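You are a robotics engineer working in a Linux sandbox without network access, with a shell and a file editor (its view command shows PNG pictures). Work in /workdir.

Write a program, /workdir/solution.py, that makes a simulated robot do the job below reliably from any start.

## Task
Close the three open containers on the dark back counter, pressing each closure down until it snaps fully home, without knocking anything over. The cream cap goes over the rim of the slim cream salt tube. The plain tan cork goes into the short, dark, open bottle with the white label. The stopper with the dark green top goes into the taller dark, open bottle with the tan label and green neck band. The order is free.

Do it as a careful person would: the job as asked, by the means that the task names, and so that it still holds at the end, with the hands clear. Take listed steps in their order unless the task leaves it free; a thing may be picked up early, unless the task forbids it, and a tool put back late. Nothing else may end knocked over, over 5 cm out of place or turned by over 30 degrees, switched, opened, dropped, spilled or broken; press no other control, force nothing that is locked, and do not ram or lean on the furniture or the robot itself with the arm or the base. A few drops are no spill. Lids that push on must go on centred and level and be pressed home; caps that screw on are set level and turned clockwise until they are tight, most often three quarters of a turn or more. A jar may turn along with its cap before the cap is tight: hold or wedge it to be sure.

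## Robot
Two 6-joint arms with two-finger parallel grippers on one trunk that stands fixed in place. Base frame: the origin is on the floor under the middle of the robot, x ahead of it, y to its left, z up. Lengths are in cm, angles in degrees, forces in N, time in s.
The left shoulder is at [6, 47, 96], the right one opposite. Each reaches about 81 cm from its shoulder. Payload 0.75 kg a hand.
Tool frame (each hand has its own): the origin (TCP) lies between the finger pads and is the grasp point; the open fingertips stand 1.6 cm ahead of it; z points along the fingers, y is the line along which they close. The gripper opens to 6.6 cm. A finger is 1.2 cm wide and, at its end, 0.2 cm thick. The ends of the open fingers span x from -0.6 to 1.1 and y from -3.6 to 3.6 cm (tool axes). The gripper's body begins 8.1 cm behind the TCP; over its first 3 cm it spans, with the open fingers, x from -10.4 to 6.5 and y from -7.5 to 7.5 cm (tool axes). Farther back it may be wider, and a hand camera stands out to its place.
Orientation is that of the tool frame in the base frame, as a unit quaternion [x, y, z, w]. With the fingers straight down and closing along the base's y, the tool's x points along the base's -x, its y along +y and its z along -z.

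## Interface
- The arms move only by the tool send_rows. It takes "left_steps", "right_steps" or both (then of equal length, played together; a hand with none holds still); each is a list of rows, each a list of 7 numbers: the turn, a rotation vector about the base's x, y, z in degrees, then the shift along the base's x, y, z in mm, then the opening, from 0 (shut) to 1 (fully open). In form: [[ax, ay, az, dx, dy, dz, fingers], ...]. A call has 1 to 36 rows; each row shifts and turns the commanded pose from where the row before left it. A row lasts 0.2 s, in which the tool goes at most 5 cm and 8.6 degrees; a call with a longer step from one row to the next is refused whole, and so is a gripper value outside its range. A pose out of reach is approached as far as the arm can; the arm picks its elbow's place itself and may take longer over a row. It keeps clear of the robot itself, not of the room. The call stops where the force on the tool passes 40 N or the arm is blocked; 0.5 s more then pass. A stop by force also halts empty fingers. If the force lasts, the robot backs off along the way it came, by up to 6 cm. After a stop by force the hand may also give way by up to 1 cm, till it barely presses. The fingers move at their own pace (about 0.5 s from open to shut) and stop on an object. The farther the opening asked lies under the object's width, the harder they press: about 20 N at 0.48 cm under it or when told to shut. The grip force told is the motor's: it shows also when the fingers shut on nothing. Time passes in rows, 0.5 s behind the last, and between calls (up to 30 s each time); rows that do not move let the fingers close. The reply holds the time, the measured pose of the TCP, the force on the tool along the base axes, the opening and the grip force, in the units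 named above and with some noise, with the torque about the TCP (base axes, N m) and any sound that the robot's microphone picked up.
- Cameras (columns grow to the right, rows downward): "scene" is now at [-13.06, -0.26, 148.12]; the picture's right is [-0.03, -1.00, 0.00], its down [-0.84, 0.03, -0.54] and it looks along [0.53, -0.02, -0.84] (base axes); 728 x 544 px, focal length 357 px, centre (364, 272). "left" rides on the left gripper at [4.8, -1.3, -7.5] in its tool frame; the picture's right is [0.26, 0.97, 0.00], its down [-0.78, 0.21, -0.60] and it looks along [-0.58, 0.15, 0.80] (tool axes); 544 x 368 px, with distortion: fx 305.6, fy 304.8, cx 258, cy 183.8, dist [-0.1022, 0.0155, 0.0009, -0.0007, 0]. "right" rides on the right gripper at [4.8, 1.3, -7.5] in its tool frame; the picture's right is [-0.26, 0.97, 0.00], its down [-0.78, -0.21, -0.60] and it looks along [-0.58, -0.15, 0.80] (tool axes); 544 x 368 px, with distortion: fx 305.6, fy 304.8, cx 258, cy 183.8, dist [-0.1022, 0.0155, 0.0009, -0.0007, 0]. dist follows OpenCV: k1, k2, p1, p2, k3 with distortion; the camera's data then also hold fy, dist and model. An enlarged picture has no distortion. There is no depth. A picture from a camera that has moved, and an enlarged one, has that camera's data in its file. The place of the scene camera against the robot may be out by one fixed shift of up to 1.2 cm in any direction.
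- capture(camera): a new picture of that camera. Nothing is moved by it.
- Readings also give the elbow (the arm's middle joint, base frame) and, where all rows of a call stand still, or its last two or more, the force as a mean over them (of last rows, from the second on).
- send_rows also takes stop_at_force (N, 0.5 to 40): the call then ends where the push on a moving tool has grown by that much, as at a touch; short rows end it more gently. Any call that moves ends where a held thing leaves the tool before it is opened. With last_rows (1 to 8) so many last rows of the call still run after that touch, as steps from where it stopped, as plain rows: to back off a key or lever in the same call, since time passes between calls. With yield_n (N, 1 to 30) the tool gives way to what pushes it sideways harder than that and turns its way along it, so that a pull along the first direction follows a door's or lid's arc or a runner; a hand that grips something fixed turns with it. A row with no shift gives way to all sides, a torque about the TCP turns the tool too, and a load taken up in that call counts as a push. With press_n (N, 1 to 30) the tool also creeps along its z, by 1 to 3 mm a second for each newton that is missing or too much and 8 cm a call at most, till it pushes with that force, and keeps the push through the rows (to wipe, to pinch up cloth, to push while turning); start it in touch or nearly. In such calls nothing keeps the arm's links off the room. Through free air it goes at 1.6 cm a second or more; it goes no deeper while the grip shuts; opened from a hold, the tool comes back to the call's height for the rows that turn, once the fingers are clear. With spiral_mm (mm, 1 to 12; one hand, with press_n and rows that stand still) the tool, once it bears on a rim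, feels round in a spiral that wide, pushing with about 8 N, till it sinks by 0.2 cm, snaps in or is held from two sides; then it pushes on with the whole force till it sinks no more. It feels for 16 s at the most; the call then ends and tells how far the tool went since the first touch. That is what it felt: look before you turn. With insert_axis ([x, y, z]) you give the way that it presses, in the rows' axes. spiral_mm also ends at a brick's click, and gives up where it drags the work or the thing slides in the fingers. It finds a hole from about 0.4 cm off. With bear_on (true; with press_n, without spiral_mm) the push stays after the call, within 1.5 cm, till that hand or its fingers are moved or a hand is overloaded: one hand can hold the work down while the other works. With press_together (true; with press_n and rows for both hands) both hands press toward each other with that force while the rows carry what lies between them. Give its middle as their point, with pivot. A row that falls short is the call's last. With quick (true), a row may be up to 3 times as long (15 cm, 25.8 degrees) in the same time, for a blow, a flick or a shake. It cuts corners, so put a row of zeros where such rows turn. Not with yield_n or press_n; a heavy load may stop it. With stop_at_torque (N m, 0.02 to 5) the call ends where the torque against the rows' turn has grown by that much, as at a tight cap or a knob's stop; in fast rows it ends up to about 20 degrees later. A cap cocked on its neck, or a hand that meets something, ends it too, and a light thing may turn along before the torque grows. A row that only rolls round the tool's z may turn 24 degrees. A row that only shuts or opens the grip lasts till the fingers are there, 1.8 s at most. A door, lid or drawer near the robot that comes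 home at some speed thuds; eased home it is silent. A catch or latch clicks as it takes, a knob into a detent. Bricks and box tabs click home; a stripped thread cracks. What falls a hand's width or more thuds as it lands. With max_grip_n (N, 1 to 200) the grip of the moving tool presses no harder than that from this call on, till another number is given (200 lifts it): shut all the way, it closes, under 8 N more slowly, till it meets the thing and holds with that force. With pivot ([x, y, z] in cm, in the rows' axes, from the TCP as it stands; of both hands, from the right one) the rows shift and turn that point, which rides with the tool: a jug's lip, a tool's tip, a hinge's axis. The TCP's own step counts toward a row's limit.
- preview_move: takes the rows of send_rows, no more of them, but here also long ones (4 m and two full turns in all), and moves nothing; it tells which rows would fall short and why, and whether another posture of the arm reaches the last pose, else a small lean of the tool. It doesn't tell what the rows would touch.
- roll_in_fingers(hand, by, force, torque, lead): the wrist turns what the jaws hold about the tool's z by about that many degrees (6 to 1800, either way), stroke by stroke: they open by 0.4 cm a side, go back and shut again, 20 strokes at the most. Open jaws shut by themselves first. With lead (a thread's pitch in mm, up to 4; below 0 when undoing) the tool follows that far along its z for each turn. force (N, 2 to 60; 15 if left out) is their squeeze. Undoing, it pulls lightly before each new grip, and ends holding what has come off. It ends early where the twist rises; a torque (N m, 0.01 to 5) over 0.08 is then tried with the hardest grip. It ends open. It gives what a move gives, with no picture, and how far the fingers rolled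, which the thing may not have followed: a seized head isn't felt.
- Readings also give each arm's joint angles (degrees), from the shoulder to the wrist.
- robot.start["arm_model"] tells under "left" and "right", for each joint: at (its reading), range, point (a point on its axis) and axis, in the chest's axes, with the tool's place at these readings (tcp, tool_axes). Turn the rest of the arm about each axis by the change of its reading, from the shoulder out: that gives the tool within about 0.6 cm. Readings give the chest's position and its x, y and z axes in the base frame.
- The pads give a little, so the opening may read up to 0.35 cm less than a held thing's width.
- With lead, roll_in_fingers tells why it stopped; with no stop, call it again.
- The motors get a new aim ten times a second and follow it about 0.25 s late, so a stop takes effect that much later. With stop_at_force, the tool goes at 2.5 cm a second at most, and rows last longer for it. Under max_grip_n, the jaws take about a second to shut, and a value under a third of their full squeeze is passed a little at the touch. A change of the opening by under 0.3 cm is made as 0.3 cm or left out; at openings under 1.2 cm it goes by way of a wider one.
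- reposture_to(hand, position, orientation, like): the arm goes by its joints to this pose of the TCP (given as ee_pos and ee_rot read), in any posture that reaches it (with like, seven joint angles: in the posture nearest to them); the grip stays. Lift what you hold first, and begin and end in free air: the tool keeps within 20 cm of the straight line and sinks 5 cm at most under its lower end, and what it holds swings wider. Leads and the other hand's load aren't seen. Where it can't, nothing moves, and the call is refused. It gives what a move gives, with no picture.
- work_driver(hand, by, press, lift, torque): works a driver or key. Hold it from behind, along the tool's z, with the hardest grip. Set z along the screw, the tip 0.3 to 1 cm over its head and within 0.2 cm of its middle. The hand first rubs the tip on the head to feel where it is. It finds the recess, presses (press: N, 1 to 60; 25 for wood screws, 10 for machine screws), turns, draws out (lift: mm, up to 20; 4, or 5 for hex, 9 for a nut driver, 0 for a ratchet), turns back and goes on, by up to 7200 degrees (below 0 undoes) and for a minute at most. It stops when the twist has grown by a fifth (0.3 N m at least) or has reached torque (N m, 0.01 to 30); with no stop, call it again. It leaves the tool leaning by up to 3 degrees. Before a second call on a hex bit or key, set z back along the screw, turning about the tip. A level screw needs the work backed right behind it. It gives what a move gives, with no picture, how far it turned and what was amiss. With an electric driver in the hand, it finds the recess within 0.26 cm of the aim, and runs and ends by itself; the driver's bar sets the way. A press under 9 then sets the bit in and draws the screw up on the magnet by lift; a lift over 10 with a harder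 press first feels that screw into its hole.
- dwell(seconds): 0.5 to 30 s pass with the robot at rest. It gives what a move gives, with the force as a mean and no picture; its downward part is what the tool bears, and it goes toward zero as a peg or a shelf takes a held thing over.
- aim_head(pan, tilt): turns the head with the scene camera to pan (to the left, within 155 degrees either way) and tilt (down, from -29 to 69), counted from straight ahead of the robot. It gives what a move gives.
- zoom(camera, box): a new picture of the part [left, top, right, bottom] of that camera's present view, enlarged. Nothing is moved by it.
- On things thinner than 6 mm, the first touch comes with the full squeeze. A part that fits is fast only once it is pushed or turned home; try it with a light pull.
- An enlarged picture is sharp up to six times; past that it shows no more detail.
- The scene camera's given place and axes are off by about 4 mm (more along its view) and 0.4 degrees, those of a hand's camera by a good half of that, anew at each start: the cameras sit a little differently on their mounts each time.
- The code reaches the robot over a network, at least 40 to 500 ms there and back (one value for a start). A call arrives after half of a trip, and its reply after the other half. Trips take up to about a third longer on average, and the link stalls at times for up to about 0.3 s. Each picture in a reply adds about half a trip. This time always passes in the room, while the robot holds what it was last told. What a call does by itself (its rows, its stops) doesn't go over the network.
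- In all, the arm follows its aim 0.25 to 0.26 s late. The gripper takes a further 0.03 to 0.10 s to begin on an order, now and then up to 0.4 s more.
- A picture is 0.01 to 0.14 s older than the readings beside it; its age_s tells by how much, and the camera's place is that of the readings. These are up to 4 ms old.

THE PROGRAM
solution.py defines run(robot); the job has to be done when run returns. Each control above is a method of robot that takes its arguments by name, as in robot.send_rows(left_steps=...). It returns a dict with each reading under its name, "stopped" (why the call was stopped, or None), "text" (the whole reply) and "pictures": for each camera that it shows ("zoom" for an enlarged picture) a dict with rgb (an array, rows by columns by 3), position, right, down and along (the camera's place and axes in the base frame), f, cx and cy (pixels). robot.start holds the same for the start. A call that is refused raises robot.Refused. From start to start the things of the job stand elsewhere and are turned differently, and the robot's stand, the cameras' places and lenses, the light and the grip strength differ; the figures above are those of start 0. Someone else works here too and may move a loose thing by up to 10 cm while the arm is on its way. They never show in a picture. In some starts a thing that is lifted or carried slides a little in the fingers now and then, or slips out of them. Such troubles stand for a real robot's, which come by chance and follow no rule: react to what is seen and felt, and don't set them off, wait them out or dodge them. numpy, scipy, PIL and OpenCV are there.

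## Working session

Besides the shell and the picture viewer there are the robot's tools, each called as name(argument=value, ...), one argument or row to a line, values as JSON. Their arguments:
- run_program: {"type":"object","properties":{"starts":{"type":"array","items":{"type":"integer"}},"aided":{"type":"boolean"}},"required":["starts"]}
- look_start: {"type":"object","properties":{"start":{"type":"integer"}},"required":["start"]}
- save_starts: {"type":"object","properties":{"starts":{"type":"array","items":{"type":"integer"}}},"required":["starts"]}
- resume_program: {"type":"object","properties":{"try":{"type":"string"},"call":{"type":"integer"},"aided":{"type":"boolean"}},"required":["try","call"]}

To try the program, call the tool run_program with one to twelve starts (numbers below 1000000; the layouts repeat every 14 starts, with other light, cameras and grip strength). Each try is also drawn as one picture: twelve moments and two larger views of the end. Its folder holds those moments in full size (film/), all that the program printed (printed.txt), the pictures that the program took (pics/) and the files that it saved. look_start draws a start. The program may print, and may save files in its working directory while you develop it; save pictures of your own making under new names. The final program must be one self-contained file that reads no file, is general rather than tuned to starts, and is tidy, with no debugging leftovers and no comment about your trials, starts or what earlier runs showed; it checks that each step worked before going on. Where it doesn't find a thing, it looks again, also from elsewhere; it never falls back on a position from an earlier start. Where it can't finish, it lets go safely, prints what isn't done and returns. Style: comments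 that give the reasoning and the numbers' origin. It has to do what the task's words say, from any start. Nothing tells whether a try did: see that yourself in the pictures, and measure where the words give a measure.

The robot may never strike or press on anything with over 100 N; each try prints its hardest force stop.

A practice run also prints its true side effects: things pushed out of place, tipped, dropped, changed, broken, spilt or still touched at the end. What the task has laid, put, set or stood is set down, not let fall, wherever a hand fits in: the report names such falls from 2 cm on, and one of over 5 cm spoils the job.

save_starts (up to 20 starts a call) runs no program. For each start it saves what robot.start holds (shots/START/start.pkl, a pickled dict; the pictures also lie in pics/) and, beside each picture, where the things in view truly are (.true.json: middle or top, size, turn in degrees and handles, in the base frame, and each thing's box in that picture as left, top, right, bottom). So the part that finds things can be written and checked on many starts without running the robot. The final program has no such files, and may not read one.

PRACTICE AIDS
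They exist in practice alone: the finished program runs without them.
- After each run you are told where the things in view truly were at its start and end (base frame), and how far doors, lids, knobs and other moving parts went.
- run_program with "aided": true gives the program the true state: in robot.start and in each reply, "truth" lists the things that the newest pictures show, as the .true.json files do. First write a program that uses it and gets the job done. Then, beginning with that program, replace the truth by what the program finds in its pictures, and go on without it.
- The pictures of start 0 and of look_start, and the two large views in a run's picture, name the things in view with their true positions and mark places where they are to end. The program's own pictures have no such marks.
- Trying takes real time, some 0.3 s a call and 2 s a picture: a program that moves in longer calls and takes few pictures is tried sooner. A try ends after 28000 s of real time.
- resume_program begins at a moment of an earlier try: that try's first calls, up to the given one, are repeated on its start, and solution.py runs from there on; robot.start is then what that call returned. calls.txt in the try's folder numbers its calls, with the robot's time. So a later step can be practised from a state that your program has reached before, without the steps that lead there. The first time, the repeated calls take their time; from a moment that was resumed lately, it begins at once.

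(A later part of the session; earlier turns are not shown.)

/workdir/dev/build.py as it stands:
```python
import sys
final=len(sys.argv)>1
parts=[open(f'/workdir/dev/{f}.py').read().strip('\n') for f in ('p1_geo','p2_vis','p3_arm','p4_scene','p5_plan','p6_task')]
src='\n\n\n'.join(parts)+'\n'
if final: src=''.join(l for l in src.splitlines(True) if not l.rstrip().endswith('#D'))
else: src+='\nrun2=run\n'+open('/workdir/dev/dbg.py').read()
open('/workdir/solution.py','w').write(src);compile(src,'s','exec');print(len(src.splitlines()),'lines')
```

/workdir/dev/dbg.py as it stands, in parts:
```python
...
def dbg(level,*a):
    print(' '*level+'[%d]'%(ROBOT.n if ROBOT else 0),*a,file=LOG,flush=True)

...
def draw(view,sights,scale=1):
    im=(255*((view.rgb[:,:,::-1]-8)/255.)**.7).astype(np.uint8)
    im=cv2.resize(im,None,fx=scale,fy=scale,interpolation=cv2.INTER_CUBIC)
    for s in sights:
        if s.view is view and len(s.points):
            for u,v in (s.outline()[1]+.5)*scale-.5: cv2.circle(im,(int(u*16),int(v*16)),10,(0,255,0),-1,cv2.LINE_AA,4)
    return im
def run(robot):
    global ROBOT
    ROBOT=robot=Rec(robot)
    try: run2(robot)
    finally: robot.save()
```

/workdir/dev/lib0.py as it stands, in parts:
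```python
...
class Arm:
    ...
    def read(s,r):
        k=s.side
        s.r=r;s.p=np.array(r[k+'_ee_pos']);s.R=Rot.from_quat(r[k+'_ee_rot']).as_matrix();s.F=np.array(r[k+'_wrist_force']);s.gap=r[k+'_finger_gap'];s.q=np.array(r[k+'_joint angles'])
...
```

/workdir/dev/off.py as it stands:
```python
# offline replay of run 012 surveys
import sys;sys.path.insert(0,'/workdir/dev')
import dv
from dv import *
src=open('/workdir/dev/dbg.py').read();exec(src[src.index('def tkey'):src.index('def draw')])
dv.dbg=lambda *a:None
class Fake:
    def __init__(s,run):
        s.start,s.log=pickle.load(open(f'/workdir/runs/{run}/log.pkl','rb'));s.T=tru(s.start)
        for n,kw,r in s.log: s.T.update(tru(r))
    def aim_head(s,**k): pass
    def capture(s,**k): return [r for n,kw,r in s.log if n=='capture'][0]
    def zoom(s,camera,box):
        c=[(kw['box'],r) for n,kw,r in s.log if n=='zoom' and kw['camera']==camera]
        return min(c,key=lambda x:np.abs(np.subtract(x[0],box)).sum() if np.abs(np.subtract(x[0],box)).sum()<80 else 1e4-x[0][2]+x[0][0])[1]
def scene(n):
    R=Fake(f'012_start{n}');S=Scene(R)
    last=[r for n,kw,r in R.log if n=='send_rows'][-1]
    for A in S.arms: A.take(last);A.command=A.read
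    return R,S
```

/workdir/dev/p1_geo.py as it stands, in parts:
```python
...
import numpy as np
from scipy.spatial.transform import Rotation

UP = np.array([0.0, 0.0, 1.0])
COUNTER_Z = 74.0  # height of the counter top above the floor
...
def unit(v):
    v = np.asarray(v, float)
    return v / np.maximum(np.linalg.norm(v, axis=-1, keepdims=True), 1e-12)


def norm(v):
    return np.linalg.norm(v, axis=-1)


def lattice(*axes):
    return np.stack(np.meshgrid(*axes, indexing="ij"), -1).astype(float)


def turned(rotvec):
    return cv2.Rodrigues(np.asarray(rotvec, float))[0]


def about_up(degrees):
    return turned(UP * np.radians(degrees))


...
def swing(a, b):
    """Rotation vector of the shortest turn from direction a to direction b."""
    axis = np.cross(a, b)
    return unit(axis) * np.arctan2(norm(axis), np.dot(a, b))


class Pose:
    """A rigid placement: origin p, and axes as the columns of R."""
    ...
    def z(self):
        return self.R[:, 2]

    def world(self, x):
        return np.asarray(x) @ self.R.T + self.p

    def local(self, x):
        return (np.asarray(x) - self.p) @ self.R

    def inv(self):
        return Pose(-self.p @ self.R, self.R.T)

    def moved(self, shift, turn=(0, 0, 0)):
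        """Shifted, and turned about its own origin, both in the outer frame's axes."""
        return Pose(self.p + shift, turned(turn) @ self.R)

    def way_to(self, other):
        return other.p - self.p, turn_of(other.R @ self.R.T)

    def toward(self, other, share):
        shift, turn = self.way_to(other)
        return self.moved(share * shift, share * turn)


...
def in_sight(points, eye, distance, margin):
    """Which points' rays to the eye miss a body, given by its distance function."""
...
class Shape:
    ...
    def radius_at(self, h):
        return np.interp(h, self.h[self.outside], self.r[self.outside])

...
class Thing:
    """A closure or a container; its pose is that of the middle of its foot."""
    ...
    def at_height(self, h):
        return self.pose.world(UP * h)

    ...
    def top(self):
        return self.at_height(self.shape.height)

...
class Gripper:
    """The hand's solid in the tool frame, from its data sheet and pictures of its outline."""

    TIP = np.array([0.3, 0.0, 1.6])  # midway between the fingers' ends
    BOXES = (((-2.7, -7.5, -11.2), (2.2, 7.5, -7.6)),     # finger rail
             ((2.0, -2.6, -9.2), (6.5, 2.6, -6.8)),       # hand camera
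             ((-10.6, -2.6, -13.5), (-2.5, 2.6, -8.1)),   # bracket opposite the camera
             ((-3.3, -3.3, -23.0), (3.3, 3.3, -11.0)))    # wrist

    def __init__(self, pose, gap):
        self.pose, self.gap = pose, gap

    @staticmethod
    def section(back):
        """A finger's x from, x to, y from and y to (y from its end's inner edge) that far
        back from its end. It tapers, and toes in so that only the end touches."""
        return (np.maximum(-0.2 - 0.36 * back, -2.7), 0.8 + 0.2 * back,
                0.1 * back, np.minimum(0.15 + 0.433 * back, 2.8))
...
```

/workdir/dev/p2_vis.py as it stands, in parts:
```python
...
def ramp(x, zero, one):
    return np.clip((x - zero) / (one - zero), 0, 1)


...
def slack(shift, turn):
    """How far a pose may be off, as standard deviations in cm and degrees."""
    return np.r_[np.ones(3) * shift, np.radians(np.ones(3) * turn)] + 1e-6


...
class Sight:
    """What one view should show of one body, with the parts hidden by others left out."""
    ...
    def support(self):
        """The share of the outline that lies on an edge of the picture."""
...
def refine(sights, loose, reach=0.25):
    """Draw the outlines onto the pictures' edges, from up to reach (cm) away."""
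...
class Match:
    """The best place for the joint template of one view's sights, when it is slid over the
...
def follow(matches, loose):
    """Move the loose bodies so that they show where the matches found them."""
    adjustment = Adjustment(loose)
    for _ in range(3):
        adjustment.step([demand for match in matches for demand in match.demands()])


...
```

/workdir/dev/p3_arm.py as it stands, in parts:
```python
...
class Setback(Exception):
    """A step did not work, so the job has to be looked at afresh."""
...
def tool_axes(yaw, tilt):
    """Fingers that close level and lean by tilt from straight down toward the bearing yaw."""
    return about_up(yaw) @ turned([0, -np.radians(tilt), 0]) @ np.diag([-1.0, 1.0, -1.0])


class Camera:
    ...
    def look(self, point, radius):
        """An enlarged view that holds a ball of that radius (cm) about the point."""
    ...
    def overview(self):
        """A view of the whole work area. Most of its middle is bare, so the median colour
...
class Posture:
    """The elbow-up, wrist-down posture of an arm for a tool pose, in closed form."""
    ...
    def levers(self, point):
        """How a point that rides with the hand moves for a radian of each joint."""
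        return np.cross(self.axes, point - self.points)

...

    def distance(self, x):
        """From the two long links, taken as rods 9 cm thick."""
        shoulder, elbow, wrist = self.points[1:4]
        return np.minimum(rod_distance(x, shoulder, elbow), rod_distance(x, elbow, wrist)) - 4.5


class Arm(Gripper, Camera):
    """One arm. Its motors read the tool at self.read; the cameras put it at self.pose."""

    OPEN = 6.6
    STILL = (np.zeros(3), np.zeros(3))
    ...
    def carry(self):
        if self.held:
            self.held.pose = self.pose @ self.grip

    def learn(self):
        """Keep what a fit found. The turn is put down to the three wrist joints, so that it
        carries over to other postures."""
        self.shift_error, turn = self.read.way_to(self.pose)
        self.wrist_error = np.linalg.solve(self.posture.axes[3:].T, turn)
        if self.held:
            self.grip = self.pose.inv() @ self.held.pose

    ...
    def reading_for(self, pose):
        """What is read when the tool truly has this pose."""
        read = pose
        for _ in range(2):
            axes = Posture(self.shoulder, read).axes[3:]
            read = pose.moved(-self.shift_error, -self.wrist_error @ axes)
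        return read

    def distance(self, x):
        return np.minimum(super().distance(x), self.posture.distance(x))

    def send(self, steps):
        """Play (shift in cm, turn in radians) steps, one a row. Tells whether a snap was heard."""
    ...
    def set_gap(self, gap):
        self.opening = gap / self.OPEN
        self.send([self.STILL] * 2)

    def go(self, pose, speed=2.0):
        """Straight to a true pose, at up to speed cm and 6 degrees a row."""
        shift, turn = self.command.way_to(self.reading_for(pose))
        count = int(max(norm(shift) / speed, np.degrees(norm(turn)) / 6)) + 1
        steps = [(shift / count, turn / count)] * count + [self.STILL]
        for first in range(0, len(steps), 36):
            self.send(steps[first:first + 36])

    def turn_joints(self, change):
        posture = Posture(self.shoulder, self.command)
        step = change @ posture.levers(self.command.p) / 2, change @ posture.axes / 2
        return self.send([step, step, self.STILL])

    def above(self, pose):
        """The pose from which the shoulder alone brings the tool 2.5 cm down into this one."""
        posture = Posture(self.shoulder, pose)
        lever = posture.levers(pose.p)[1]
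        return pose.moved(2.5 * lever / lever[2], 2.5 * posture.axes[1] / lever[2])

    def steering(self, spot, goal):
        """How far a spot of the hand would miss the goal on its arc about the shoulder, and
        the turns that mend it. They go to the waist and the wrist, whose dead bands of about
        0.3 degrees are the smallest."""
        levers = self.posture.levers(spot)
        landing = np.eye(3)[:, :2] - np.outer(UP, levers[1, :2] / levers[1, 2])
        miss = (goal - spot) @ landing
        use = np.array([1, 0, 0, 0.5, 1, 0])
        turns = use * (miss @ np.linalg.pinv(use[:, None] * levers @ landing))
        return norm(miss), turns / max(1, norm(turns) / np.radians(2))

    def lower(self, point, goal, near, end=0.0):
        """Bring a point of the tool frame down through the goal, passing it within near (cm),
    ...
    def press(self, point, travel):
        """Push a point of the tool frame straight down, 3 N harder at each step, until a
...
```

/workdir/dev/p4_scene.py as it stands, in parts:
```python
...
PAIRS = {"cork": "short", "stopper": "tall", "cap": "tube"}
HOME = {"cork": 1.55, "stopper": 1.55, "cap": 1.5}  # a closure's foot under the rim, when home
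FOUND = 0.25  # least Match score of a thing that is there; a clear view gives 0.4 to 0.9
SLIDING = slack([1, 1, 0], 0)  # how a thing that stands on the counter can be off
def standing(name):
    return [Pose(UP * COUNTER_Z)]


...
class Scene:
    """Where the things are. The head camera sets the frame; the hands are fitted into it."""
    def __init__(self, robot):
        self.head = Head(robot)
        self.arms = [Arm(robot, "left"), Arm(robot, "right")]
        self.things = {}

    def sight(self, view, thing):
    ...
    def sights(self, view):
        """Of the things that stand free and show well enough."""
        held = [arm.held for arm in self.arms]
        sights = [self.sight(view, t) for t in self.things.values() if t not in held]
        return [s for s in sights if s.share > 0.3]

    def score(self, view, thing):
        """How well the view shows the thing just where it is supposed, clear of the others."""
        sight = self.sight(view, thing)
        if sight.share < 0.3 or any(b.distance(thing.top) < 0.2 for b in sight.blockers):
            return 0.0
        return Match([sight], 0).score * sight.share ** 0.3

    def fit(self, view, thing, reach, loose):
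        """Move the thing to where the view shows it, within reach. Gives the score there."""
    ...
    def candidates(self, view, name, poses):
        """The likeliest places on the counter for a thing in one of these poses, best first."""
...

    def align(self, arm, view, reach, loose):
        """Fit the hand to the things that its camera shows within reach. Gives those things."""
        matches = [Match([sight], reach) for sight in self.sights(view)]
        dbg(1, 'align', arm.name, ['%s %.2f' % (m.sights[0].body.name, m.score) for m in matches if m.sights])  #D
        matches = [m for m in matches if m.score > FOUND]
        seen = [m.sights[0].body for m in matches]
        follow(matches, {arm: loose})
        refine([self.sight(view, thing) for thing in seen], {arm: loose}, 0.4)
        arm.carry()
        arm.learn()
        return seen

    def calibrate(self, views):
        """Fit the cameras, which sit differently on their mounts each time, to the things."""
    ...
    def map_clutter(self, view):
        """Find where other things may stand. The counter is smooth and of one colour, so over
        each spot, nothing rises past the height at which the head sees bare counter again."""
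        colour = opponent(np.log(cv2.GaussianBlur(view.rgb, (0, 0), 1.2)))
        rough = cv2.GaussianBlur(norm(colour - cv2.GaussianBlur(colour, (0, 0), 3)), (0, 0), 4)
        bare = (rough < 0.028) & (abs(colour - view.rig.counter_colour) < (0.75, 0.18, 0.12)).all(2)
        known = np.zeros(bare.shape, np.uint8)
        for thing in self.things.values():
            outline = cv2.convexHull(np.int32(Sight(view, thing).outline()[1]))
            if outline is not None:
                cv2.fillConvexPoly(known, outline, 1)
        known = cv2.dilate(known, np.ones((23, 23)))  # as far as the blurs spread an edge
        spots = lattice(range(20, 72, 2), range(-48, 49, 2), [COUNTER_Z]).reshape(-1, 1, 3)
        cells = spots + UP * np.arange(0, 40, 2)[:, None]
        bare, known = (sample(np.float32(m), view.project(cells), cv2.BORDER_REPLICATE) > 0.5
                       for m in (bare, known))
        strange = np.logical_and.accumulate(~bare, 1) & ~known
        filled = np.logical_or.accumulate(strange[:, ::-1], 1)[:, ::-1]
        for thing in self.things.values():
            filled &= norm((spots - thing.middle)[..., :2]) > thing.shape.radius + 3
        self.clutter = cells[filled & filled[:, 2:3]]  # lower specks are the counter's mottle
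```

View /workdir/dev/m.png

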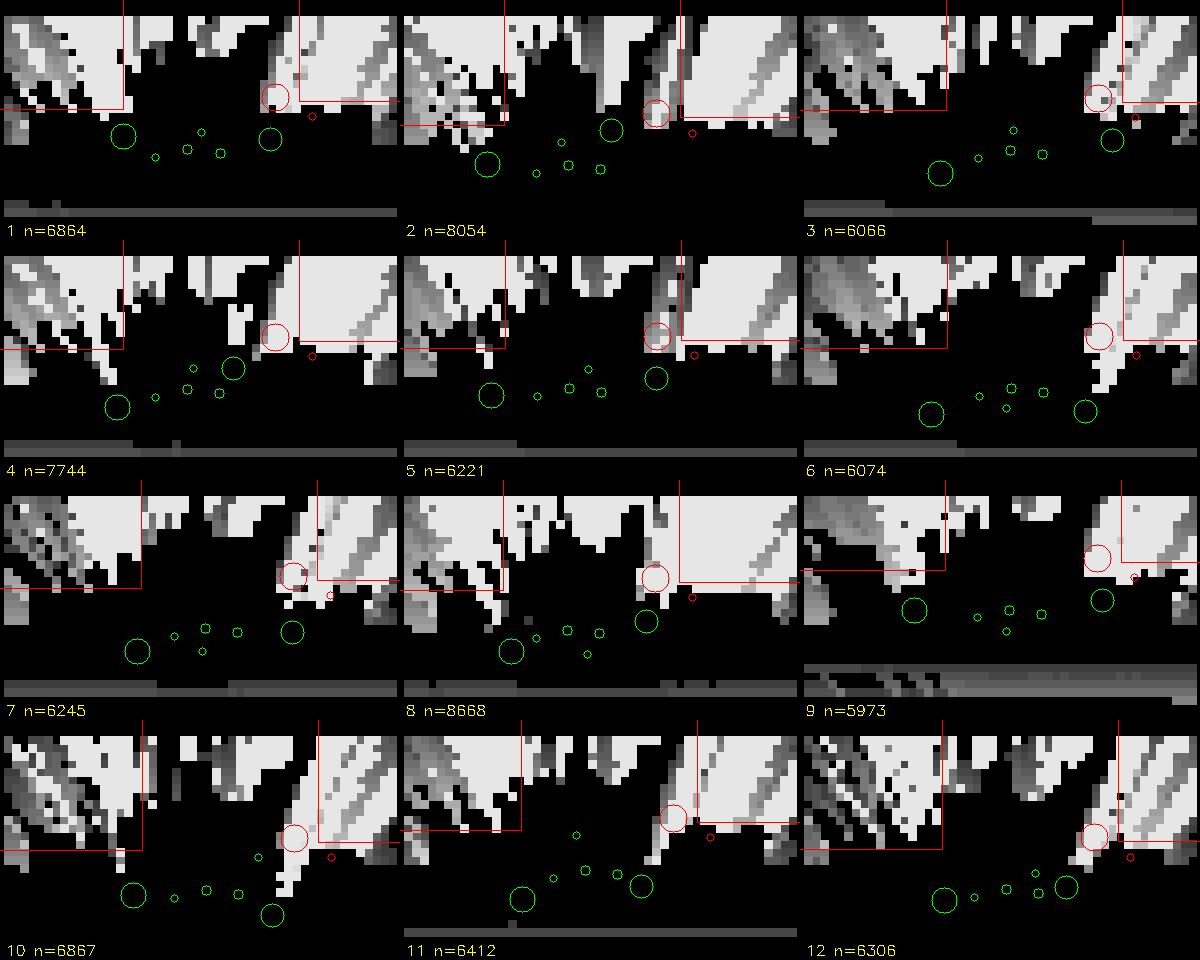

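```bash
cd /workdir/dev && python3 - <<'E'
p='p1_geo.py';s=open(p).read()
s=s.replace("from scipy.spatial.transform","from scipy.spatial import KDTree\nfrom scipy.spatial.transform")
s=s.replace('''    def distance(self, x):
        return self.shape.distance(self.pose.local(x))
''','''    def distance(self, x):
        return self.shape.distance(self.pose.local(x))

    def skin(self):
        """Points all over the outside, at most 2 cm apart."""
        heights = np.linspace(0, self.shape.height, int(self.shape.height / 1.5) + 2)
        h, angle = lattice(heights, np.radians(range(0, 360, 30))).reshape(-1, 2).T
        r = self.shape.radius_at(h)
        return self.pose.world(np.c_[r * np.cos(angle), r * np.sin(angle), h])
''')
s=s.replace('''-11.0)))    # wrist
''','''-11.0)))    # wrist
    CORNERS = np.vstack([TIP] + [lattice(*np.linspace(*box, 3).T).reshape(-1, 3) for box in BOXES])
''')
open(p,'w').write(s)

p='p3_arm.py';s=open(p).read()
old=s[s.index("    def go(self, pose"):s.index("    def turn_joints")]
s=s.replace(old,'''    def move(self, shift, turn, speed):
        """At up to speed cm and 6 degrees a row."""
        count = int(max(norm(shift) / speed, np.degrees(norm(turn)) / 6)) + 1
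        steps = [(shift / count, turn / count)] * count + [self.STILL]
        for first in range(0, len(steps), 36):
            self.send(steps[first:first + 36])

    def go(self, pose, speed=2.0):
        """Straight to a true pose. Friction and weight leave the hand up to 2 cm short of it."""
        self.move(*self.command.way_to(self.reading_for(pose)), speed)

    def go_on(self, pose):
        """Farther in the direction of the last move, so that the command keeps its lead."""
        self.move(*self.pose.way_to(pose), 0.5)

''')
old=s[s.index("    def above(self"):s.index("    def steering")]
s=s.replace(old,'''    def above(self, pose, height):
        """The pose from which the shoulder alone brings the tool that far down into this one."""
        posture = Posture(self.shoulder, pose)
        lever = posture.levers(pose.p)[1]
        return pose.moved(height * lever / lever[2], height * posture.axes[1] / lever[2])

''')
open(p,'w').write(s)

p='p4_scene.py';s=open(p).read()
s=s.replace('''        self.clutter = cells[filled & filled[:, 2:3]]  # lower specks are the counter's mottle''','''        # Specks under 4 cm are the counter's mottle; what is hidden up to 8 cm stands farther back.
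        filled &= filled[:, 2:3] & strange[:, :4].any(1, keepdims=True)
        self.clutter = KDTree(cells[filled])''')
s=s.replace('''        self.things = {}
''','''        self.cameras = [self.head] + self.arms
        self.things = {}
        self.clutter = KDTree(np.zeros((0, 3)))
''')
s=s.replace('''    def align(self''','''    def inspect(self, camera, thing, loose=SLIDING):
        """Fit the thing in a close view. Gives the score."""
        return self.fit(camera.look(thing.middle, 0.55 * thing.shape.height + 2), thing, 1, loose)

    def find(self, name, views):
        """Search these views for a thing on the counter. Tells whether it was found."""
        for view in views:
            for thing in self.candidates(view, name, standing(name))[:2]:
                score = self.inspect(view.rig, thing)
                dbg(1, 'find', name, view.rig.name, '%.2f' % score, thing.middle, true(name))  #D
                if score > FOUND:
                    self.things[name] = thing
                    return True
        return False

    def depth(self, name):
        """How far a closure's foot lies under its container's rim; None if it is elsewhere."""
        closure, container = self.things.get(name), self.things.get(PAIRS[name])
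        if closure and container and norm(closure.pose.p - container.top) < 2.5:
            return container.top[2] - closure.pose.p[2]

    def find_on_container(self, name):
        container = self.things.get(PAIRS[name])
        if container:
            closure = Thing(name, Pose(container.top - UP * HOME[name]))
            view = self.head.look(closure.top, 4)
            sight = Sight(view, closure, self.arms, above=0 if name == "cap" else 1.6)
            match = Match([sight], 1.5)
            follow([match], {closure: slack([0.02, 0.02, 1], 0)})
            refine([sight], {closure: slack([0.02, 0.02, 1], 0)})
            score = Match([sight], 0).score
            dbg(1, 'on', name, '%.2f %.2f %.2f' % (match.score, score, sight.support()), container.top - closure.pose.p, true(name, PAIRS[name])); shot('on', view, [sight])  #D
            return closure

    def watch(self, arm):
        """Check that nothing has been moved, find what has, and refit the hand."""
        views = [self.head.overview(), arm.overview()]
        clear = [s for s in self.sights(views[0]) if s.share > 0.5]
        doubted = [s.body for s in clear if Match([s], 0.3).score < FOUND]
        seen = self.align(arm, views[1], 1.5, slack(0.4, 1.5)) + [s.body for s in clear]
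        doubted += [s.body for s in self.sights(views[1]) if s.share > 0.7 and s.body not in seen]
        calm = True
        for old in doubted:
            dbg(1, 'doubt', old.name); [shot('doubt' + v.rig.name, v, self.sights(v)) for v in views]  #D
            if not self.find(old.name, views):
                raise Setback(f"the {old.name} is no longer where it was")
            calm &= norm(self.things[old.name].middle - old.middle) < 0.7
        return calm

    def align(self''')
s=s.replace('''        arm.learn()
        return seen''','''        arm.learn()
        dbg(2, arm.shift_error, np.degrees(arm.wrist_error))  #D
        return seen''')
open(p,'w').write(s)

s=open('dbg.py').read()
s=s.replace('def run(robot):','''def true(*ks): return ' '.join(f"{k}{ROBOT.T[k]['centre']}t{ROBOT.T[k].get('tilt')}" for k in ks if k in ROBOT.T)
def shot(tag,v,ss): cv2.imwrite(f'd{ROBOT.n:03d}_{tag}.jpg',draw(v,ss))
def run(robot):''')
open('dbg.py','w').write(s)
E
cat > p5_plan.py <<'E'
# ---------------------------------------------------------------- planning

BARRED = 100.0  # the cost of a pose that cannot be taken
STAND_OFF = 6.0  # routes end this far above their goal; the hand may sag by 2 cm of it


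def grasp_pose(closure, axes):
    """The fingers' ends reach just past a point 0.65 cm under the closure's top: the middle
    of a stopper's head, and high enough on the cap to stay 1 cm off the counter."""
    point = closure.at_height(closure.shape.height - 0.65) + 0.25 * axes[:, 2]
    return Pose(point - axes @ Gripper.TIP, axes)


def upright_pose(grip, axes, foot):
    """The tool pose, near these axes, that stands the held closure upright on the point foot."""
    axes = turned(swing(axes @ grip.z, UP)) @ axes
    return Pose(foot - axes @ grip.p, axes)


class Planner:
    """Weighs poses and routes of one arm against the scene as it was last seen."""

    def __init__(self, scene, arm, closure=None):
        self.scene, self.arm = scene, arm
        self.other, = (a for a in scene.arms if a is not arm)
        self.others = [t for t in scene.things.values() if t not in (closure, arm.held)]
        self.solid = np.vstack([t.skin() for t in self.others] + [self.other.pose.p])
        self.gap = 2 * closure.shape.radius + 2 if closure else arm.gap

    def risk(self, pose, room=3.0):
        """Grows as the arm is strained, or has less than that much room (cm) about it."""
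        posture, corners = Posture(self.arm.shoulder, pose), pose.world(Gripper.CORNERS)
        strain = posture.strain()
        if strain >= 1:
            return BARRED
        free = min(Gripper(pose, self.gap).distance(self.solid).min(),
                   posture.distance(self.solid).min(), self.other.distance(corners).min() - 2,
                   corners[1:, 2].min() - COUNTER_Z)
        if self.arm.held and room > 3:
            free = min(free, norm(self.solid - pose.world(self.arm.grip.p)).min() - 1.5)
        # The clutter's hull is a generous guess, so it only counts against a pose. Handles
        # stand out of it by 3 cm.
        crowding = ramp(self.scene.clutter.query(corners, distance_upper_bound=8)[0], 8, 0) ** 2
        return (strain ** 2 + 3 * ramp(free, room, 0.5) ** 2 + BARRED * (free < 0.5)
                + crowding.max() + 5 * crowding.mean())

    def blindness(self, pose, thing, height):
        """The shares of a ring round the thing that the hand's and the head's camera miss."""
        angles = np.radians(range(0, 360, 45))
        ring = thing.at_height(height) + 1.5 * np.c_[np.cos(angles), np.sin(angles), 0 * angles]
        others = [t for t in self.others if t is not thing and t.distance(ring).min() < 15]
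        hand = [Gripper(pose, self.gap - 2), Posture(self.arm.shoulder, pose)]
        shares = []
        for eye, bodies in ((pose @ self.arm.mount).p, others), (self.scene.head.pose.p, hand):
            seen = ring
            for body in bodies:
                seen = seen[in_sight(seen, eye, body.distance, 0.2)]
            shares.append(1 - len(seen) / len(ring))
        return shares

    def stand_cost(self, pose):
        return max(self.risk(pose), self.risk(pose.moved(STAND_OFF * UP)))

    def pick_cost(self, closure, axes):
        pose = grasp_pose(closure, axes)
        cost = self.stand_cost(pose)
        return cost if cost >= BARRED else cost + 2 * self.blindness(pose, closure, 1.5)[0]

    def place_cost(self, grip, container, axes):
        pose = upright_pose(grip, axes, container.top)
        cost = self.stand_cost(pose)
        if cost >= BARRED:
            return cost
        # Two views from alike directions tell little about the distance along them.
        rays = unit([(pose @ self.arm.mount).p, self.scene.head.pose.p] - container.top)
        return (cost + sum(self.blindness(pose, container, container.shape.height))
                + 0.3 * ramp(norm(np.cross(*rays)), 0.7, 0.2))

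    def turning(self, start, axes):
        """The cost of turning the hand; the short way round a half turn may meet a stop."""
        angle = np.degrees(np.arccos(np.clip((np.sum(start * axes) - 1) / 2, -1, 1)))
        return angle / 500 + BARRED * (angle > 160)

    def best_pick(self, closure, container):
        """The cost and the tool's axes of the best grasp. The closure stays upright, so it
        has to be placed at the tilt at which it is taken, but at any bearing."""
        options = []
        for tilt in (10, 20, 30, 40):
            ways = [tool_axes(yaw, tilt) for yaw in range(-180, 180, 12)]
            grip = grasp_pose(closure, ways[0]).inv() @ closure.pose
            places = [(self.place_cost(grip, container, axes), axes) for axes in ways]
            for axes in ways:
                cost = self.pick_cost(closure, axes) + self.turning(self.arm.pose.R, axes)
                cost += min(c + self.turning(axes, then) for c, then in places)
                options.append((cost + ((tilt - 22) / 40) ** 2, axes))
        return min(options, key=lambda option: option[0])

    def best_place(self, container):
        """The tool's axes for putting the held closure on its container."""
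        level = upright_pose(self.arm.grip, self.arm.pose.R, container.top).R
        ways = [about_up(yaw) @ level for yaw in range(-180, 180, 12)]
        return min(((self.place_cost(self.arm.grip, container, axes) + self.turning(level, axes),
                     axes) for axes in ways), key=lambda option: option[0])

    def leg_cost(self, start, end):
        shift, turn = start.way_to(end)
        length = norm(shift) + 10 * norm(turn)  # the hand's corners lie 10 cm off its axis
        count = int(length / 3) + 1
        total = 0.0
        for k in range(count):
            total += 0.2 + self.risk(start.moved((k + 1) / count * shift, (k + 1) / count * turn), 5)
            if total > BARRED:
                break
        return total * length / count

    def route(self, goal):
        """The poses to pass: up, across and down. Far out, the arm reaches high only if it
        also draws back."""
        start = self.arm.pose
        ends = []
        for end in (start, goal):
            back = unit((self.arm.shoulder - end.p) * [1, 1, 0])
            tops = [end.moved(rise * (UP + lean * back)) for lean in (0, 0.4)
                    for rise in range(0 if lean == 0 else 10, 31, 5) if not rise or end.p[2] + rise < 112]
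            ends.append([(self.leg_cost(end, top), top) for top in tops])
        best, route = np.inf, None
        for (up, a), (down, b) in sorted(itertools.product(*ends), key=lambda e: e[0][0] + e[1][0]):
            if up + down < best and (cost := up + down + self.leg_cost(a, b)) < best:
                best, route = cost, [start, a, b, goal]
        dbg(1, 'route %.1f' % best, *[p.p.round(0) for p in route])  #D
        return route
E
cat > t5.py <<'E'
from off import *
dv.true=lambda *a:''
def yt(R): z=R[:,2];return '%d/%d'%(round(np.degrees(np.arctan2(z[1],z[0]))),round(np.degrees(np.arccos(-z[2]))))
for n in map(int,sys.argv[1:]):
    R,S=scene(n);V=[c.overview() for c in S.cameras]
    for k in ('tall','short','tube','cork','stopper','cap'): S.things[k]=S.candidates(V[0],k,standing(k))[0]
    S.calibrate(V);S.map_clutter(V[0])
    for c,b in PAIRS.items():
        c,b=S.things[c],S.things[b];t0=time.time()
        o=[(*Planner(S,A,c).best_pick(c,b),A) for A in S.arms];cost,ax,A=min(o,key=lambda x:x[0])
        P=Planner(S,A,c);G=grasp_pose(c,ax);home=A.pose;t1=time.time();r1=P.route(G.moved(6*UP));t2=time.time()
        f=Gripper(G,P.gap).distance(P.solid).min()
        A.pose=G.moved(5*UP);A.held=c;A.grip=G.inv()@c.pose;P=Planner(S,A,c);c2,ax2=P.best_place(b);H=upright_pose(A.grip,ax2,b.top);r2=P.route(H.moved(6*UP))
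        print(n,c.name,A.name,'%.2f/%.2f'%(o[0][0],o[1][0]),yt(ax),'free %.1f st %.2f'%(f,Posture(A.shoulder,G).strain()),'->',yt(ax2),'st %.2f cl %.1f'%(Posture(A.shoulder,H).strain(),S.clutter.query(H.world(Gripper.CORNERS))[0].min()),P.blindness(H,b,b.shape.height),[int(p.p[2]) for p in r1],[int(p.p[2]) for p in r2],'%.0f+%.0f+%.0fs'%(t1-t0,t2-t1,time.time()-t2))
        A.pose=home;A.held=None;c.pose=Pose(b.top-1.5*UP)
E
nproc; for a in "1 2 3" "4 5 6" "7 8 9" "10 11 12"; do OMP_NUM_THREADS=1 python3 t5.py $a > "/tmp/t5_${a// /}.txt" 2>&1 & done; wait; cat /tmp/t5_123.txt /tmp/t5_456.txt /tmp/t5_789.txt /tmp/t5_101112.txt
```

```text
2
1 cork left 1.91/100.44 12/20 free 2.9 st 0.00 -> -48/20 st 0.00 cl 6.0 [0.0, 0.25] [107, 107, 93, 83] [82, 97, 99, 99] 1+0+1s
1 stopper right 100.81/1.29 60/10 free 2.7 st 0.00 -> 96/10 st 0.00 cl 5.5 [0.0, 0.125] [106, 106, 93, 83] [82, 102, 104, 104] 2+0+1s
1 cap left 2.35/3.04 -48/20 free 2.7 st 0.21 -> -72/20 st 0.24 cl 12.0 [0.0, 0.5] [107, 107, 92, 82] [81, 91, 91, 91] 2+0+0s
2 cork left 1.60/101.02 -60/10 free 2.4 st 0.28 -> -120/10 st 0.00 cl 4.2 [0.0, 0.0] [106, 106, 93, 83] [82, 97, 99, 99] 3+0+1s
2 stopper left 2.22/2.38 -24/30 free 3.0 st 0.14 -> -72/30 st 0.51 cl 6.5 [0.0, 0.375] [106, 106, 93, 83] [82, 102, 104, 104] 2+0+0s
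2 cap left 2.33/3.19 12/10 free 2.9 st 0.00 -> -144/10 st 0.00 cl 7.8 [0.0, 0.125] [106, 106, 92, 82] [81, 91, 91, 91] 2+0+2s
3 cork left 2.04/3.62 60/20 free 2.4 st 0.33 -> -156/20 st 0.15 cl 8.0 [0.0, 0.0] [106, 106, 93, 83] [82, 87, 104, 99] 2+1+1s
3 stopper right 100.54/1.56 72/10 free 4.5 st 0.00 -> 72/10 st 0.00 cl 3.2 [0.0, 0.125] [105, 105, 83, 83] [82, 107, 109, 104] 2+0+1s
3 cap right 2.70/2.42 0/20 free 2.5 st 0.00 -> 84/20 st 0.00 cl 7.8 [0.0, 0.375] [105, 105, 92, 82] [81, 91, 91, 91] 1+0+0s
4 cork left 2.26/100.66 60/20 free 2.6 st 0.32 -> 60/20 st 0.17 cl 7.0 [0.0, 0.375] [106, 106, 98, 83] [82, 97, 99, 99] 2+1+1s
4 stopper left 3.45/3.79 -24/40 free 2.6 st 0.23 -> -60/40 st 0.58 cl 6.9 [0.0, 0.625] [106, 106, 93, 83] [82, 102, 104, 104] 1+0+0s
4 cap left 2.34/3.48 -24/20 free 2.7 st 0.00 -> -84/20 st 0.19 cl 9.8 [0.0, 0.375] [106, 106, 97, 82] [81, 91, 91, 91] 2+1+1s
5 cork left 1.39/101.00 36/10 free 2.7 st 0.00 -> 60/10 st 0.00 cl 6.3 [0.0, 0.0] [106, 106, 93, 83] [82, 97, 99, 99] 2+0+1s
5 stopper right 100.22/1.31 48/10 free 2.8 st 0.08 -> 96/10 st 0.00 cl 5.0 [0.0, 0.125] [106, 106, 93, 83] [82, 102, 104, 104] 2+0+1s
5 cap left 2.18/3.25 -72/20 free 3.2 st 0.32 -> -84/20 st 0.06 cl 11.8 [0.0, 0.375] [106, 106, 92, 82] [81, 91, 91, 91] 2+0+1s
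6 cork left 1.29/8.26 -108/10 free 2.5 st 0.00 -> -156/10 st 0.08 cl 10.1 [0.0, 0.0] [106, 106, 93, 83] [82, 97, 99, 99] 2+0+1s
6 stopper right 102.90/1.71 108/10 free 1.9 st 0.00 -> 144/10 st 0.00 cl 7.8 [0.0, 0.0] [106, 106, 103, 83] [82, 102, 104, 104] 1+0+0s
6 cap right 4.86/2.66 144/20 free 2.1 st 0.44 -> 132/20 st 0.00 cl 11.4 [0.0, 0.25] [106, 106, 102, 82] [81, 91, 91, 91] 1+0+0s
7 cork left 2.78/5.12 168/20 free 1.7 st 0.66 -> -144/20 st 0.00 cl 7.6 [0.0, 0.0] [106, 111, 93, 83] [82, 92, 104, 99] 2+0+1s
7 stopper right 200.06/1.36 48/10 free 2.8 st 0.00 -> 60/10 st 0.00 cl 5.3 [0.0, 0.25] [106, 106, 93, 83] [82, 102, 109, 104] 2+0+0s
7 cap right 3.46/2.56 144/20 free 2.5 st 0.57 -> 132/20 st 0.01 cl 10.3 [0.0, 0.25] [106, 106, 92, 82] [81, 91, 91, 91] 3+1+1s
8 cork left 4.35/102.11 96/40 free 1.8 st 0.82 -> -60/40 st 0.53 cl 6.9 [0.0, 0.375] [106, 106, 93, 83] [82, 97, 104, 99] 2+0+1s
8 stopper right 101.77/2.41 144/10 free 2.2 st 0.60 -> 108/10 st 0.07 cl 3.3 [0.0, 0.125] [106, 106, 93, 83] [82, 102, 104, 104] 2+0+1s
8 cap left 2.14/102.07 -144/20 free 3.7 st 0.05 -> -156/20 st 0.07 cl 9.6 [0.0, 0.125] [106, 106, 97, 82] [81, 91, 91, 91] 2+0+1s
9 cork left 1.38/103.11 -72/10 free 2.8 st 0.00 -> -60/10 st 0.00 cl 5.7 [0.0, 0.25] [106, 106, 93, 83] [82, 97, 99, 99] 2+0+1s
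9 stopper right 103.77/1.69 84/10 free 4.3 st 0.00 -> 84/10 st 0.00 cl 3.0 [0.0, 0.125] [106, 106, 83, 83] [82, 107, 109, 104] 3+0+1s
9 cap right 4.79/3.32 132/20 free 1.8 st 0.72 -> 120/20 st 0.14 cl 10.4 [0.0, 0.25] [106, 106, 92, 82] [81, 91, 91, 91] 2+0+0s
10 cork left 1.77/2.93 36/20 free 2.9 st 0.11 -> -168/20 st 0.36 cl 7.1 [0.0, 0.0] [106, 106, 98, 83] [82, 102, 104, 99] 3+1+1s
10 stopper right 100.15/1.98 -72/20 free 2.6 st 0.57 -> 156/20 st 0.10 cl 6.7 [0.0, 0.0] [106, 106, 103, 83] [82, 102, 104, 104] 2+0+0s
10 cap right 3.81/3.24 -24/40 free 5.2 st 0.16 -> -84/40 st 0.68 cl 5.1 [0.0, 0.5] [106, 106, 107, 82] [81, 91, 91, 91] 3+0+1s
11 cork left 2.49/100.76 72/20 free 1.9 st 0.48 -> -132/20 st 0.00 cl 8.1 [0.0, 0.0] [106, 106, 98, 83] [82, 92, 99, 99] 2+0+1s
11 stopper left 2.72/5.08 -108/40 free 2.5 st 0.19 -> -84/40 st 0.33 cl 12.9 [0.0, 0.5] [106, 106, 93, 83] [82, 102, 104, 104] 2+0+0s
11 cap left 2.18/3.07 -36/20 free 3.4 st 0.16 -> -84/20 st 0.11 cl 8.6 [0.0, 0.375] [106, 106, 97, 82] [81, 91, 91, 91] 2+0+1s
12 cork right 3.22/3.10 84/40 free 2.7 st 0.85 -> 84/40 st 0.31 cl 14.5 [0.0, 0.5] [105, 105, 98, 83] [82, 97, 99, 99] 1+0+0s
12 stopper right 101.54/3.61 -24/30 free 1.2 st 0.15 -> 60/30 st 0.00 cl 6.8 [0.0, 0.375] [105, 105, 103, 83] [82, 107, 104, 104] 1+0+0s
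12 cap right 2.66/2.35 -24/20 free 3.0 st 0.05 -> 180/20 st 0.50 cl 7.8 [0.0, 0.0] [105, 105, 102, 82] [81, 96, 91, 91] 2+0+1s
```

```bash
cd /workdir/dev && cat > p6_task.py <<'E'
# ----------------------------------------------------------------- the job

class Job:
    def __init__(self, robot):
        self.scene = Scene(robot)
        self.things = self.scene.things

    @staticmethod
    def park_pose(arm):
        """Higher than the bottles, out of the head's view, and facing the work."""
        return Pose([22, 28 * arm.side, 106], tool_axes(-50 * arm.side, 10))

    def survey(self):
        scene = self.scene
        views = [camera.overview() for camera in scene.cameras]
        if not self.things:
            for name in ("tall", "short", "tube", "cork", "stopper", "cap"):
                scene.find(name, views[:1])
            scene.calibrate(views)
        scene.map_clutter(views[0])
        for name in PAIRS:
            scene.find_on_container(name)

    def travel(self, planner, goal):
        """Go to stand off above the goal, looking round every 12 cm or 45 degrees. Stops and
        gives False if something has been moved."""
        arm = planner.arm
        for start, end in itertools.pairwise(planner.route(goal.moved(STAND_OFF * UP))):
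            shift, turn = start.way_to(end)
            count = int(np.ceil(max(norm(shift) / 12, np.degrees(norm(turn)) / 45) - 0.01))
            for k in range(count):
                arm.go(start.toward(end, (k + 1) / count))
                if not self.scene.watch(arm):
                    return False
        return True

    def sight_closure(self, arm, closure):
        view = arm.look(closure.middle, 5)
        if closure not in self.scene.align(arm, view, 1.0, slack(0.4, 0.5)):
            raise Setback(f"the {closure.name} is not under the hand")
        score = self.scene.fit(view, closure, 0.3, SLIDING)
        dbg(1, 'pick look %.2f' % score, closure.middle, true(closure.name)); shot('pick', view, self.scene.sights(view))  #D

    def pick(self, arm, name):
        for _ in range(5):
            closure = self.things[name]
            planner = Planner(self.scene, arm, closure)
            cost, axes = planner.best_pick(closure, self.things[PAIRS[name]])
            dbg(0, 'PICK', name, arm.name, '%.2f' % cost, yt(axes))  #D
            if cost >= BARRED:
                raise Setback(f"the {arm.name} hand cannot get at the {name}")
            if self.travel(planner, grasp_pose(closure, axes)):
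                break
        arm.set_gap(planner.gap)
        self.sight_closure(arm, closure)
        arm.go(arm.above(grasp_pose(closure, axes), 2.2), 1.0)
        for end in (1.0, 0.0):
            self.sight_closure(arm, closure)
            if not arm.lower(Gripper.TIP, grasp_pose(closure, axes).world(Gripper.TIP), 0.15, end):
                raise Setback(f"the fingers did not get round the {name}")
        self.sight_closure(arm, closure)
        arm.set_gap(0)
        dbg(1, 'gap', arm.gap)  #D
        if abs(arm.gap + 0.15 - 2 * closure.shape.radius) > 0.35:  # the pads give up to 0.35 cm
            raise Setback(f"the fingers missed the {name}")
        arm.held = closure
        arm.learn()
        arm.grip.p[1] = 0  # the jaws centre it
        arm.go(arm.pose.moved(STAND_OFF * UP), 1.0)

    def sight_grip(self, arm):
        closure = arm.held
        view = arm.look(closure.middle, 3)
        score = self.scene.fit(view, closure, 1.0, slack(0.3, 4))
        dbg(1, 'held %.2f' % score, arm.grip.p, arm.grip.z, arm.pose.local(closure.pose.p), closure.pose.z @ arm.pose.R, '%.1f' % closure.lean, true(closure.name)); shot('held', view, [self.scene.sight(view, closure)])  #D
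        arm.learn()

    def sight_mouth(self, arm, container, reach):
        """Fit the held closure against its container, as the hand and the head show them."""
        scene, closure = self.scene, arm.held
        middle = (container.top + closure.middle) / 2
        radius = 2.4 + norm(container.top - closure.middle) / 2
        near, far = arm.look(middle, radius), scene.head.look(middle, radius + 1)
        matches = [Match([scene.sight(view, container)], r) for view, r in ((near, reach), (far, 0.3))]
        if matches[0].score < FOUND:
            raise Setback(f"the {container.name} is not under the hand")
        follow(matches[:1], {arm: slack(0.4, 0.7)})
        refine([scene.sight(near, container)], {arm: slack(0.4, 0.7)})
        arm.carry()
        refine([scene.sight(near, closure)], {closure: slack(0.1, 1.5)})
        mono = closure.pose.p - container.top  #D
        sights = [scene.sight(view, thing) for view in (near, far) for thing in (container, closure)]
        refine(sights, {arm: slack(0.4, 0.7), closure: slack(0.3, 2), container: slack(0.1, 0)})
        arm.learn()
        dbg(1, 'mouth %.2f %.2f' % (matches[0].score, matches[1].score), ['%.2f/%d' % (s.support(), len(s.points)) for s in sights], 'mono', mono, 'st', closure.pose.p - container.top, 'lean%.1f' % closure.lean, 'grip', arm.grip.p, 'err', arm.shift_error, true(closure.name, container.name)); shot('mh', near, sights); shot('ms', far, sights)  #D

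    def place(self, arm):
        closure = arm.held
        self.sight_grip(arm)
        for _ in range(5):
            container = self.things[PAIRS[closure.name]]
            planner = Planner(self.scene, arm, closure)
            cost, axes = planner.best_place(container)
            dbg(0, 'PLACE', closure.name, '%.2f' % cost, yt(axes))  #D
            if self.travel(planner, upright_pose(arm.grip, axes, container.top)):
                break
        self.sight_grip(arm)
        self.sight_mouth(arm, container, 1.0)
        for attempt in range(5):
            arm.go(arm.above(upright_pose(arm.grip, axes, container.top), 2.4), 1.0)
            self.sight_mouth(arm, container, 0.6)
            arm.go_on(arm.above(upright_pose(arm.grip, axes, container.top), 1.8))
            for end in (0.8, 0.35, -0.5):
                through = arm.lower(arm.grip.p, container.top, 0.04, end)
                self.sight_mouth(arm, container, 0.4)
            dbg(0, 'LOWERED', closure.name, attempt, through, closure.pose.p - container.top)  #D
            if self.scene.depth(closure.name) > 0.25:
                snapped = arm.press(arm.grip.p, 2.0)
                self.sight_mouth(arm, container, 0.6)
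                dbg(0, 'PRESSED', closure.name, snapped, closure.pose.p - container.top)  #D
                break
            arm.go(arm.pose.moved(5 * UP), 1.0)
        arm.held = None
        arm.set_gap(planner.gap)
        arm.go(arm.pose.moved(STAND_OFF * UP), 1.0)

    def park(self, arm):
        for pose in Planner(self.scene, arm).route(self.park_pose(arm))[1:]:
            arm.go(pose)
        arm.set_gap(arm.OPEN)


def run(robot):
    job = Job(robot)
    for arm in job.scene.arms:
        arm.go(job.park_pose(arm))
    job.survey()
    for name in PAIRS:
        closure, container = job.things[name], job.things[PAIRS[name]]
        arm = min(job.scene.arms, key=lambda a: Planner(job.scene, a, closure).best_pick(closure, container)[0])
        job.pick(arm, name)
        job.place(arm)
        job.park(arm)
        job.survey()
E
python3 - <<'E'
s=open('dbg.py').read()
s=s.replace('def run(robot):','''def yt(R): z=R[:,2];return '%d/%d'%(round(np.degrees(np.arctan2(z[1],z[0]))),round(np.degrees(np.arccos(-z[2]))))
def run(robot):''')
open('dbg.py','w').write(s)
s=open('p4_scene.py').read()
s=s.replace("any(b.distance(thing.top) < 0.2 for b in sight.blockers)","any(b.distance(thing.middle) < 0.5 for b in sight.blockers)")
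open('p4_scene.py','w').write(s)
s=open('p5_plan.py').read()
s=s.replace("return (cost + sum(self.blindness(pose, container, container.shape.height))","return (cost + sum(np.square(self.blindness(pose, container, container.shape.height)))")
s=s.replace("angle / 500","angle / 300")
open('p5_plan.py','w').write(s)
E
python3 --version; python3 build.py
```

```text
Python 3.13.15
1316 lines
```

run_program(
  starts=[0],
  aided=true,
)

```text
start 0: the program ran to its end; ended at 660 s after 561 calls; force stops 0; side effects: none; picture: runs/013_start0/film.png
truly, at the start (base frame, cm): salt tube middle [47.9, 2.4, 78.4], turned 42.0 degrees; gin bottle middle [46.2, 23.2, 82.1], turned 103.0 degrees; gin bottle middle [45.9, -21.1, 84.5], turned -171.0 degrees; gin bottle stopper middle [41.0, 6.0, 75.5], turned -90.0 degrees; syrup bottle cap middle [56.0, -24.0, 94.6], turned -98.0 degrees; salt tube cap middle [43.0, -2.0, 75.0], turned -90.0 degrees; gin bottle stopper middle [42.0, -10.0, 75.5], turned -90.0 degrees; tall ribbed glass middle [57.0, 17.6, 80.2], turned -46.0 degrees; ribbed glass middle [57.0, 26.0, 78.4], turned -57.0 degrees; syrup bottle middle [56.0, -24.0, 84.6], turned -98.0 degrees
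truly, at the end (base frame, cm): salt tube middle [47.8, 2.3, 78.4], turned 41.0 degrees; gin bottle middle [46.2, 23.2, 82.1], turned 103.0 degrees; gin bottle middle [45.9, -21.1, 84.5], turned -171.0 degrees; gin bottle stopper middle [46.2, 23.2, 90.1], turned -114.0 degrees; syrup bottle cap middle [56.0, -24.0, 94.6], turned -98.0 degrees; wine cooler door middle [55.8, -50.1, 97.5], turned to 0.0 degrees (shut 0.0, open 88.0); salt tube cap middle [47.8, 2.3, 82.1], turned -90.0 degrees; tall ribbed glass middle [57.0, 17.6, 80.2], turned -46.0 degrees; ribbed glass middle [57.0, 26.0, 78.4], turned -57.0 degrees; syrup bottle middle [56.0, -24.0, 84.6], turned -98.0 degrees; ribbed glass middle [57.0, 34.0, 78.4], turned -68.0 degrees; vermouth bottle cap middle [63.5, -40.6, 106.2], turned -97.0 degrees; tall ribbed glass middle [57.0, 42.5, 80.2], turned -79.0 degrees
truly, parts that move: wine cooler door turns from 0 (shut) to 88 (open) degrees: 0 at the start, 0 to 0 on the way, 0 at the end; middle drawer slides from 0 (shut) to 360 (open) mm: 0 at the start, 0 to 0 on the way, 0 at the end
```

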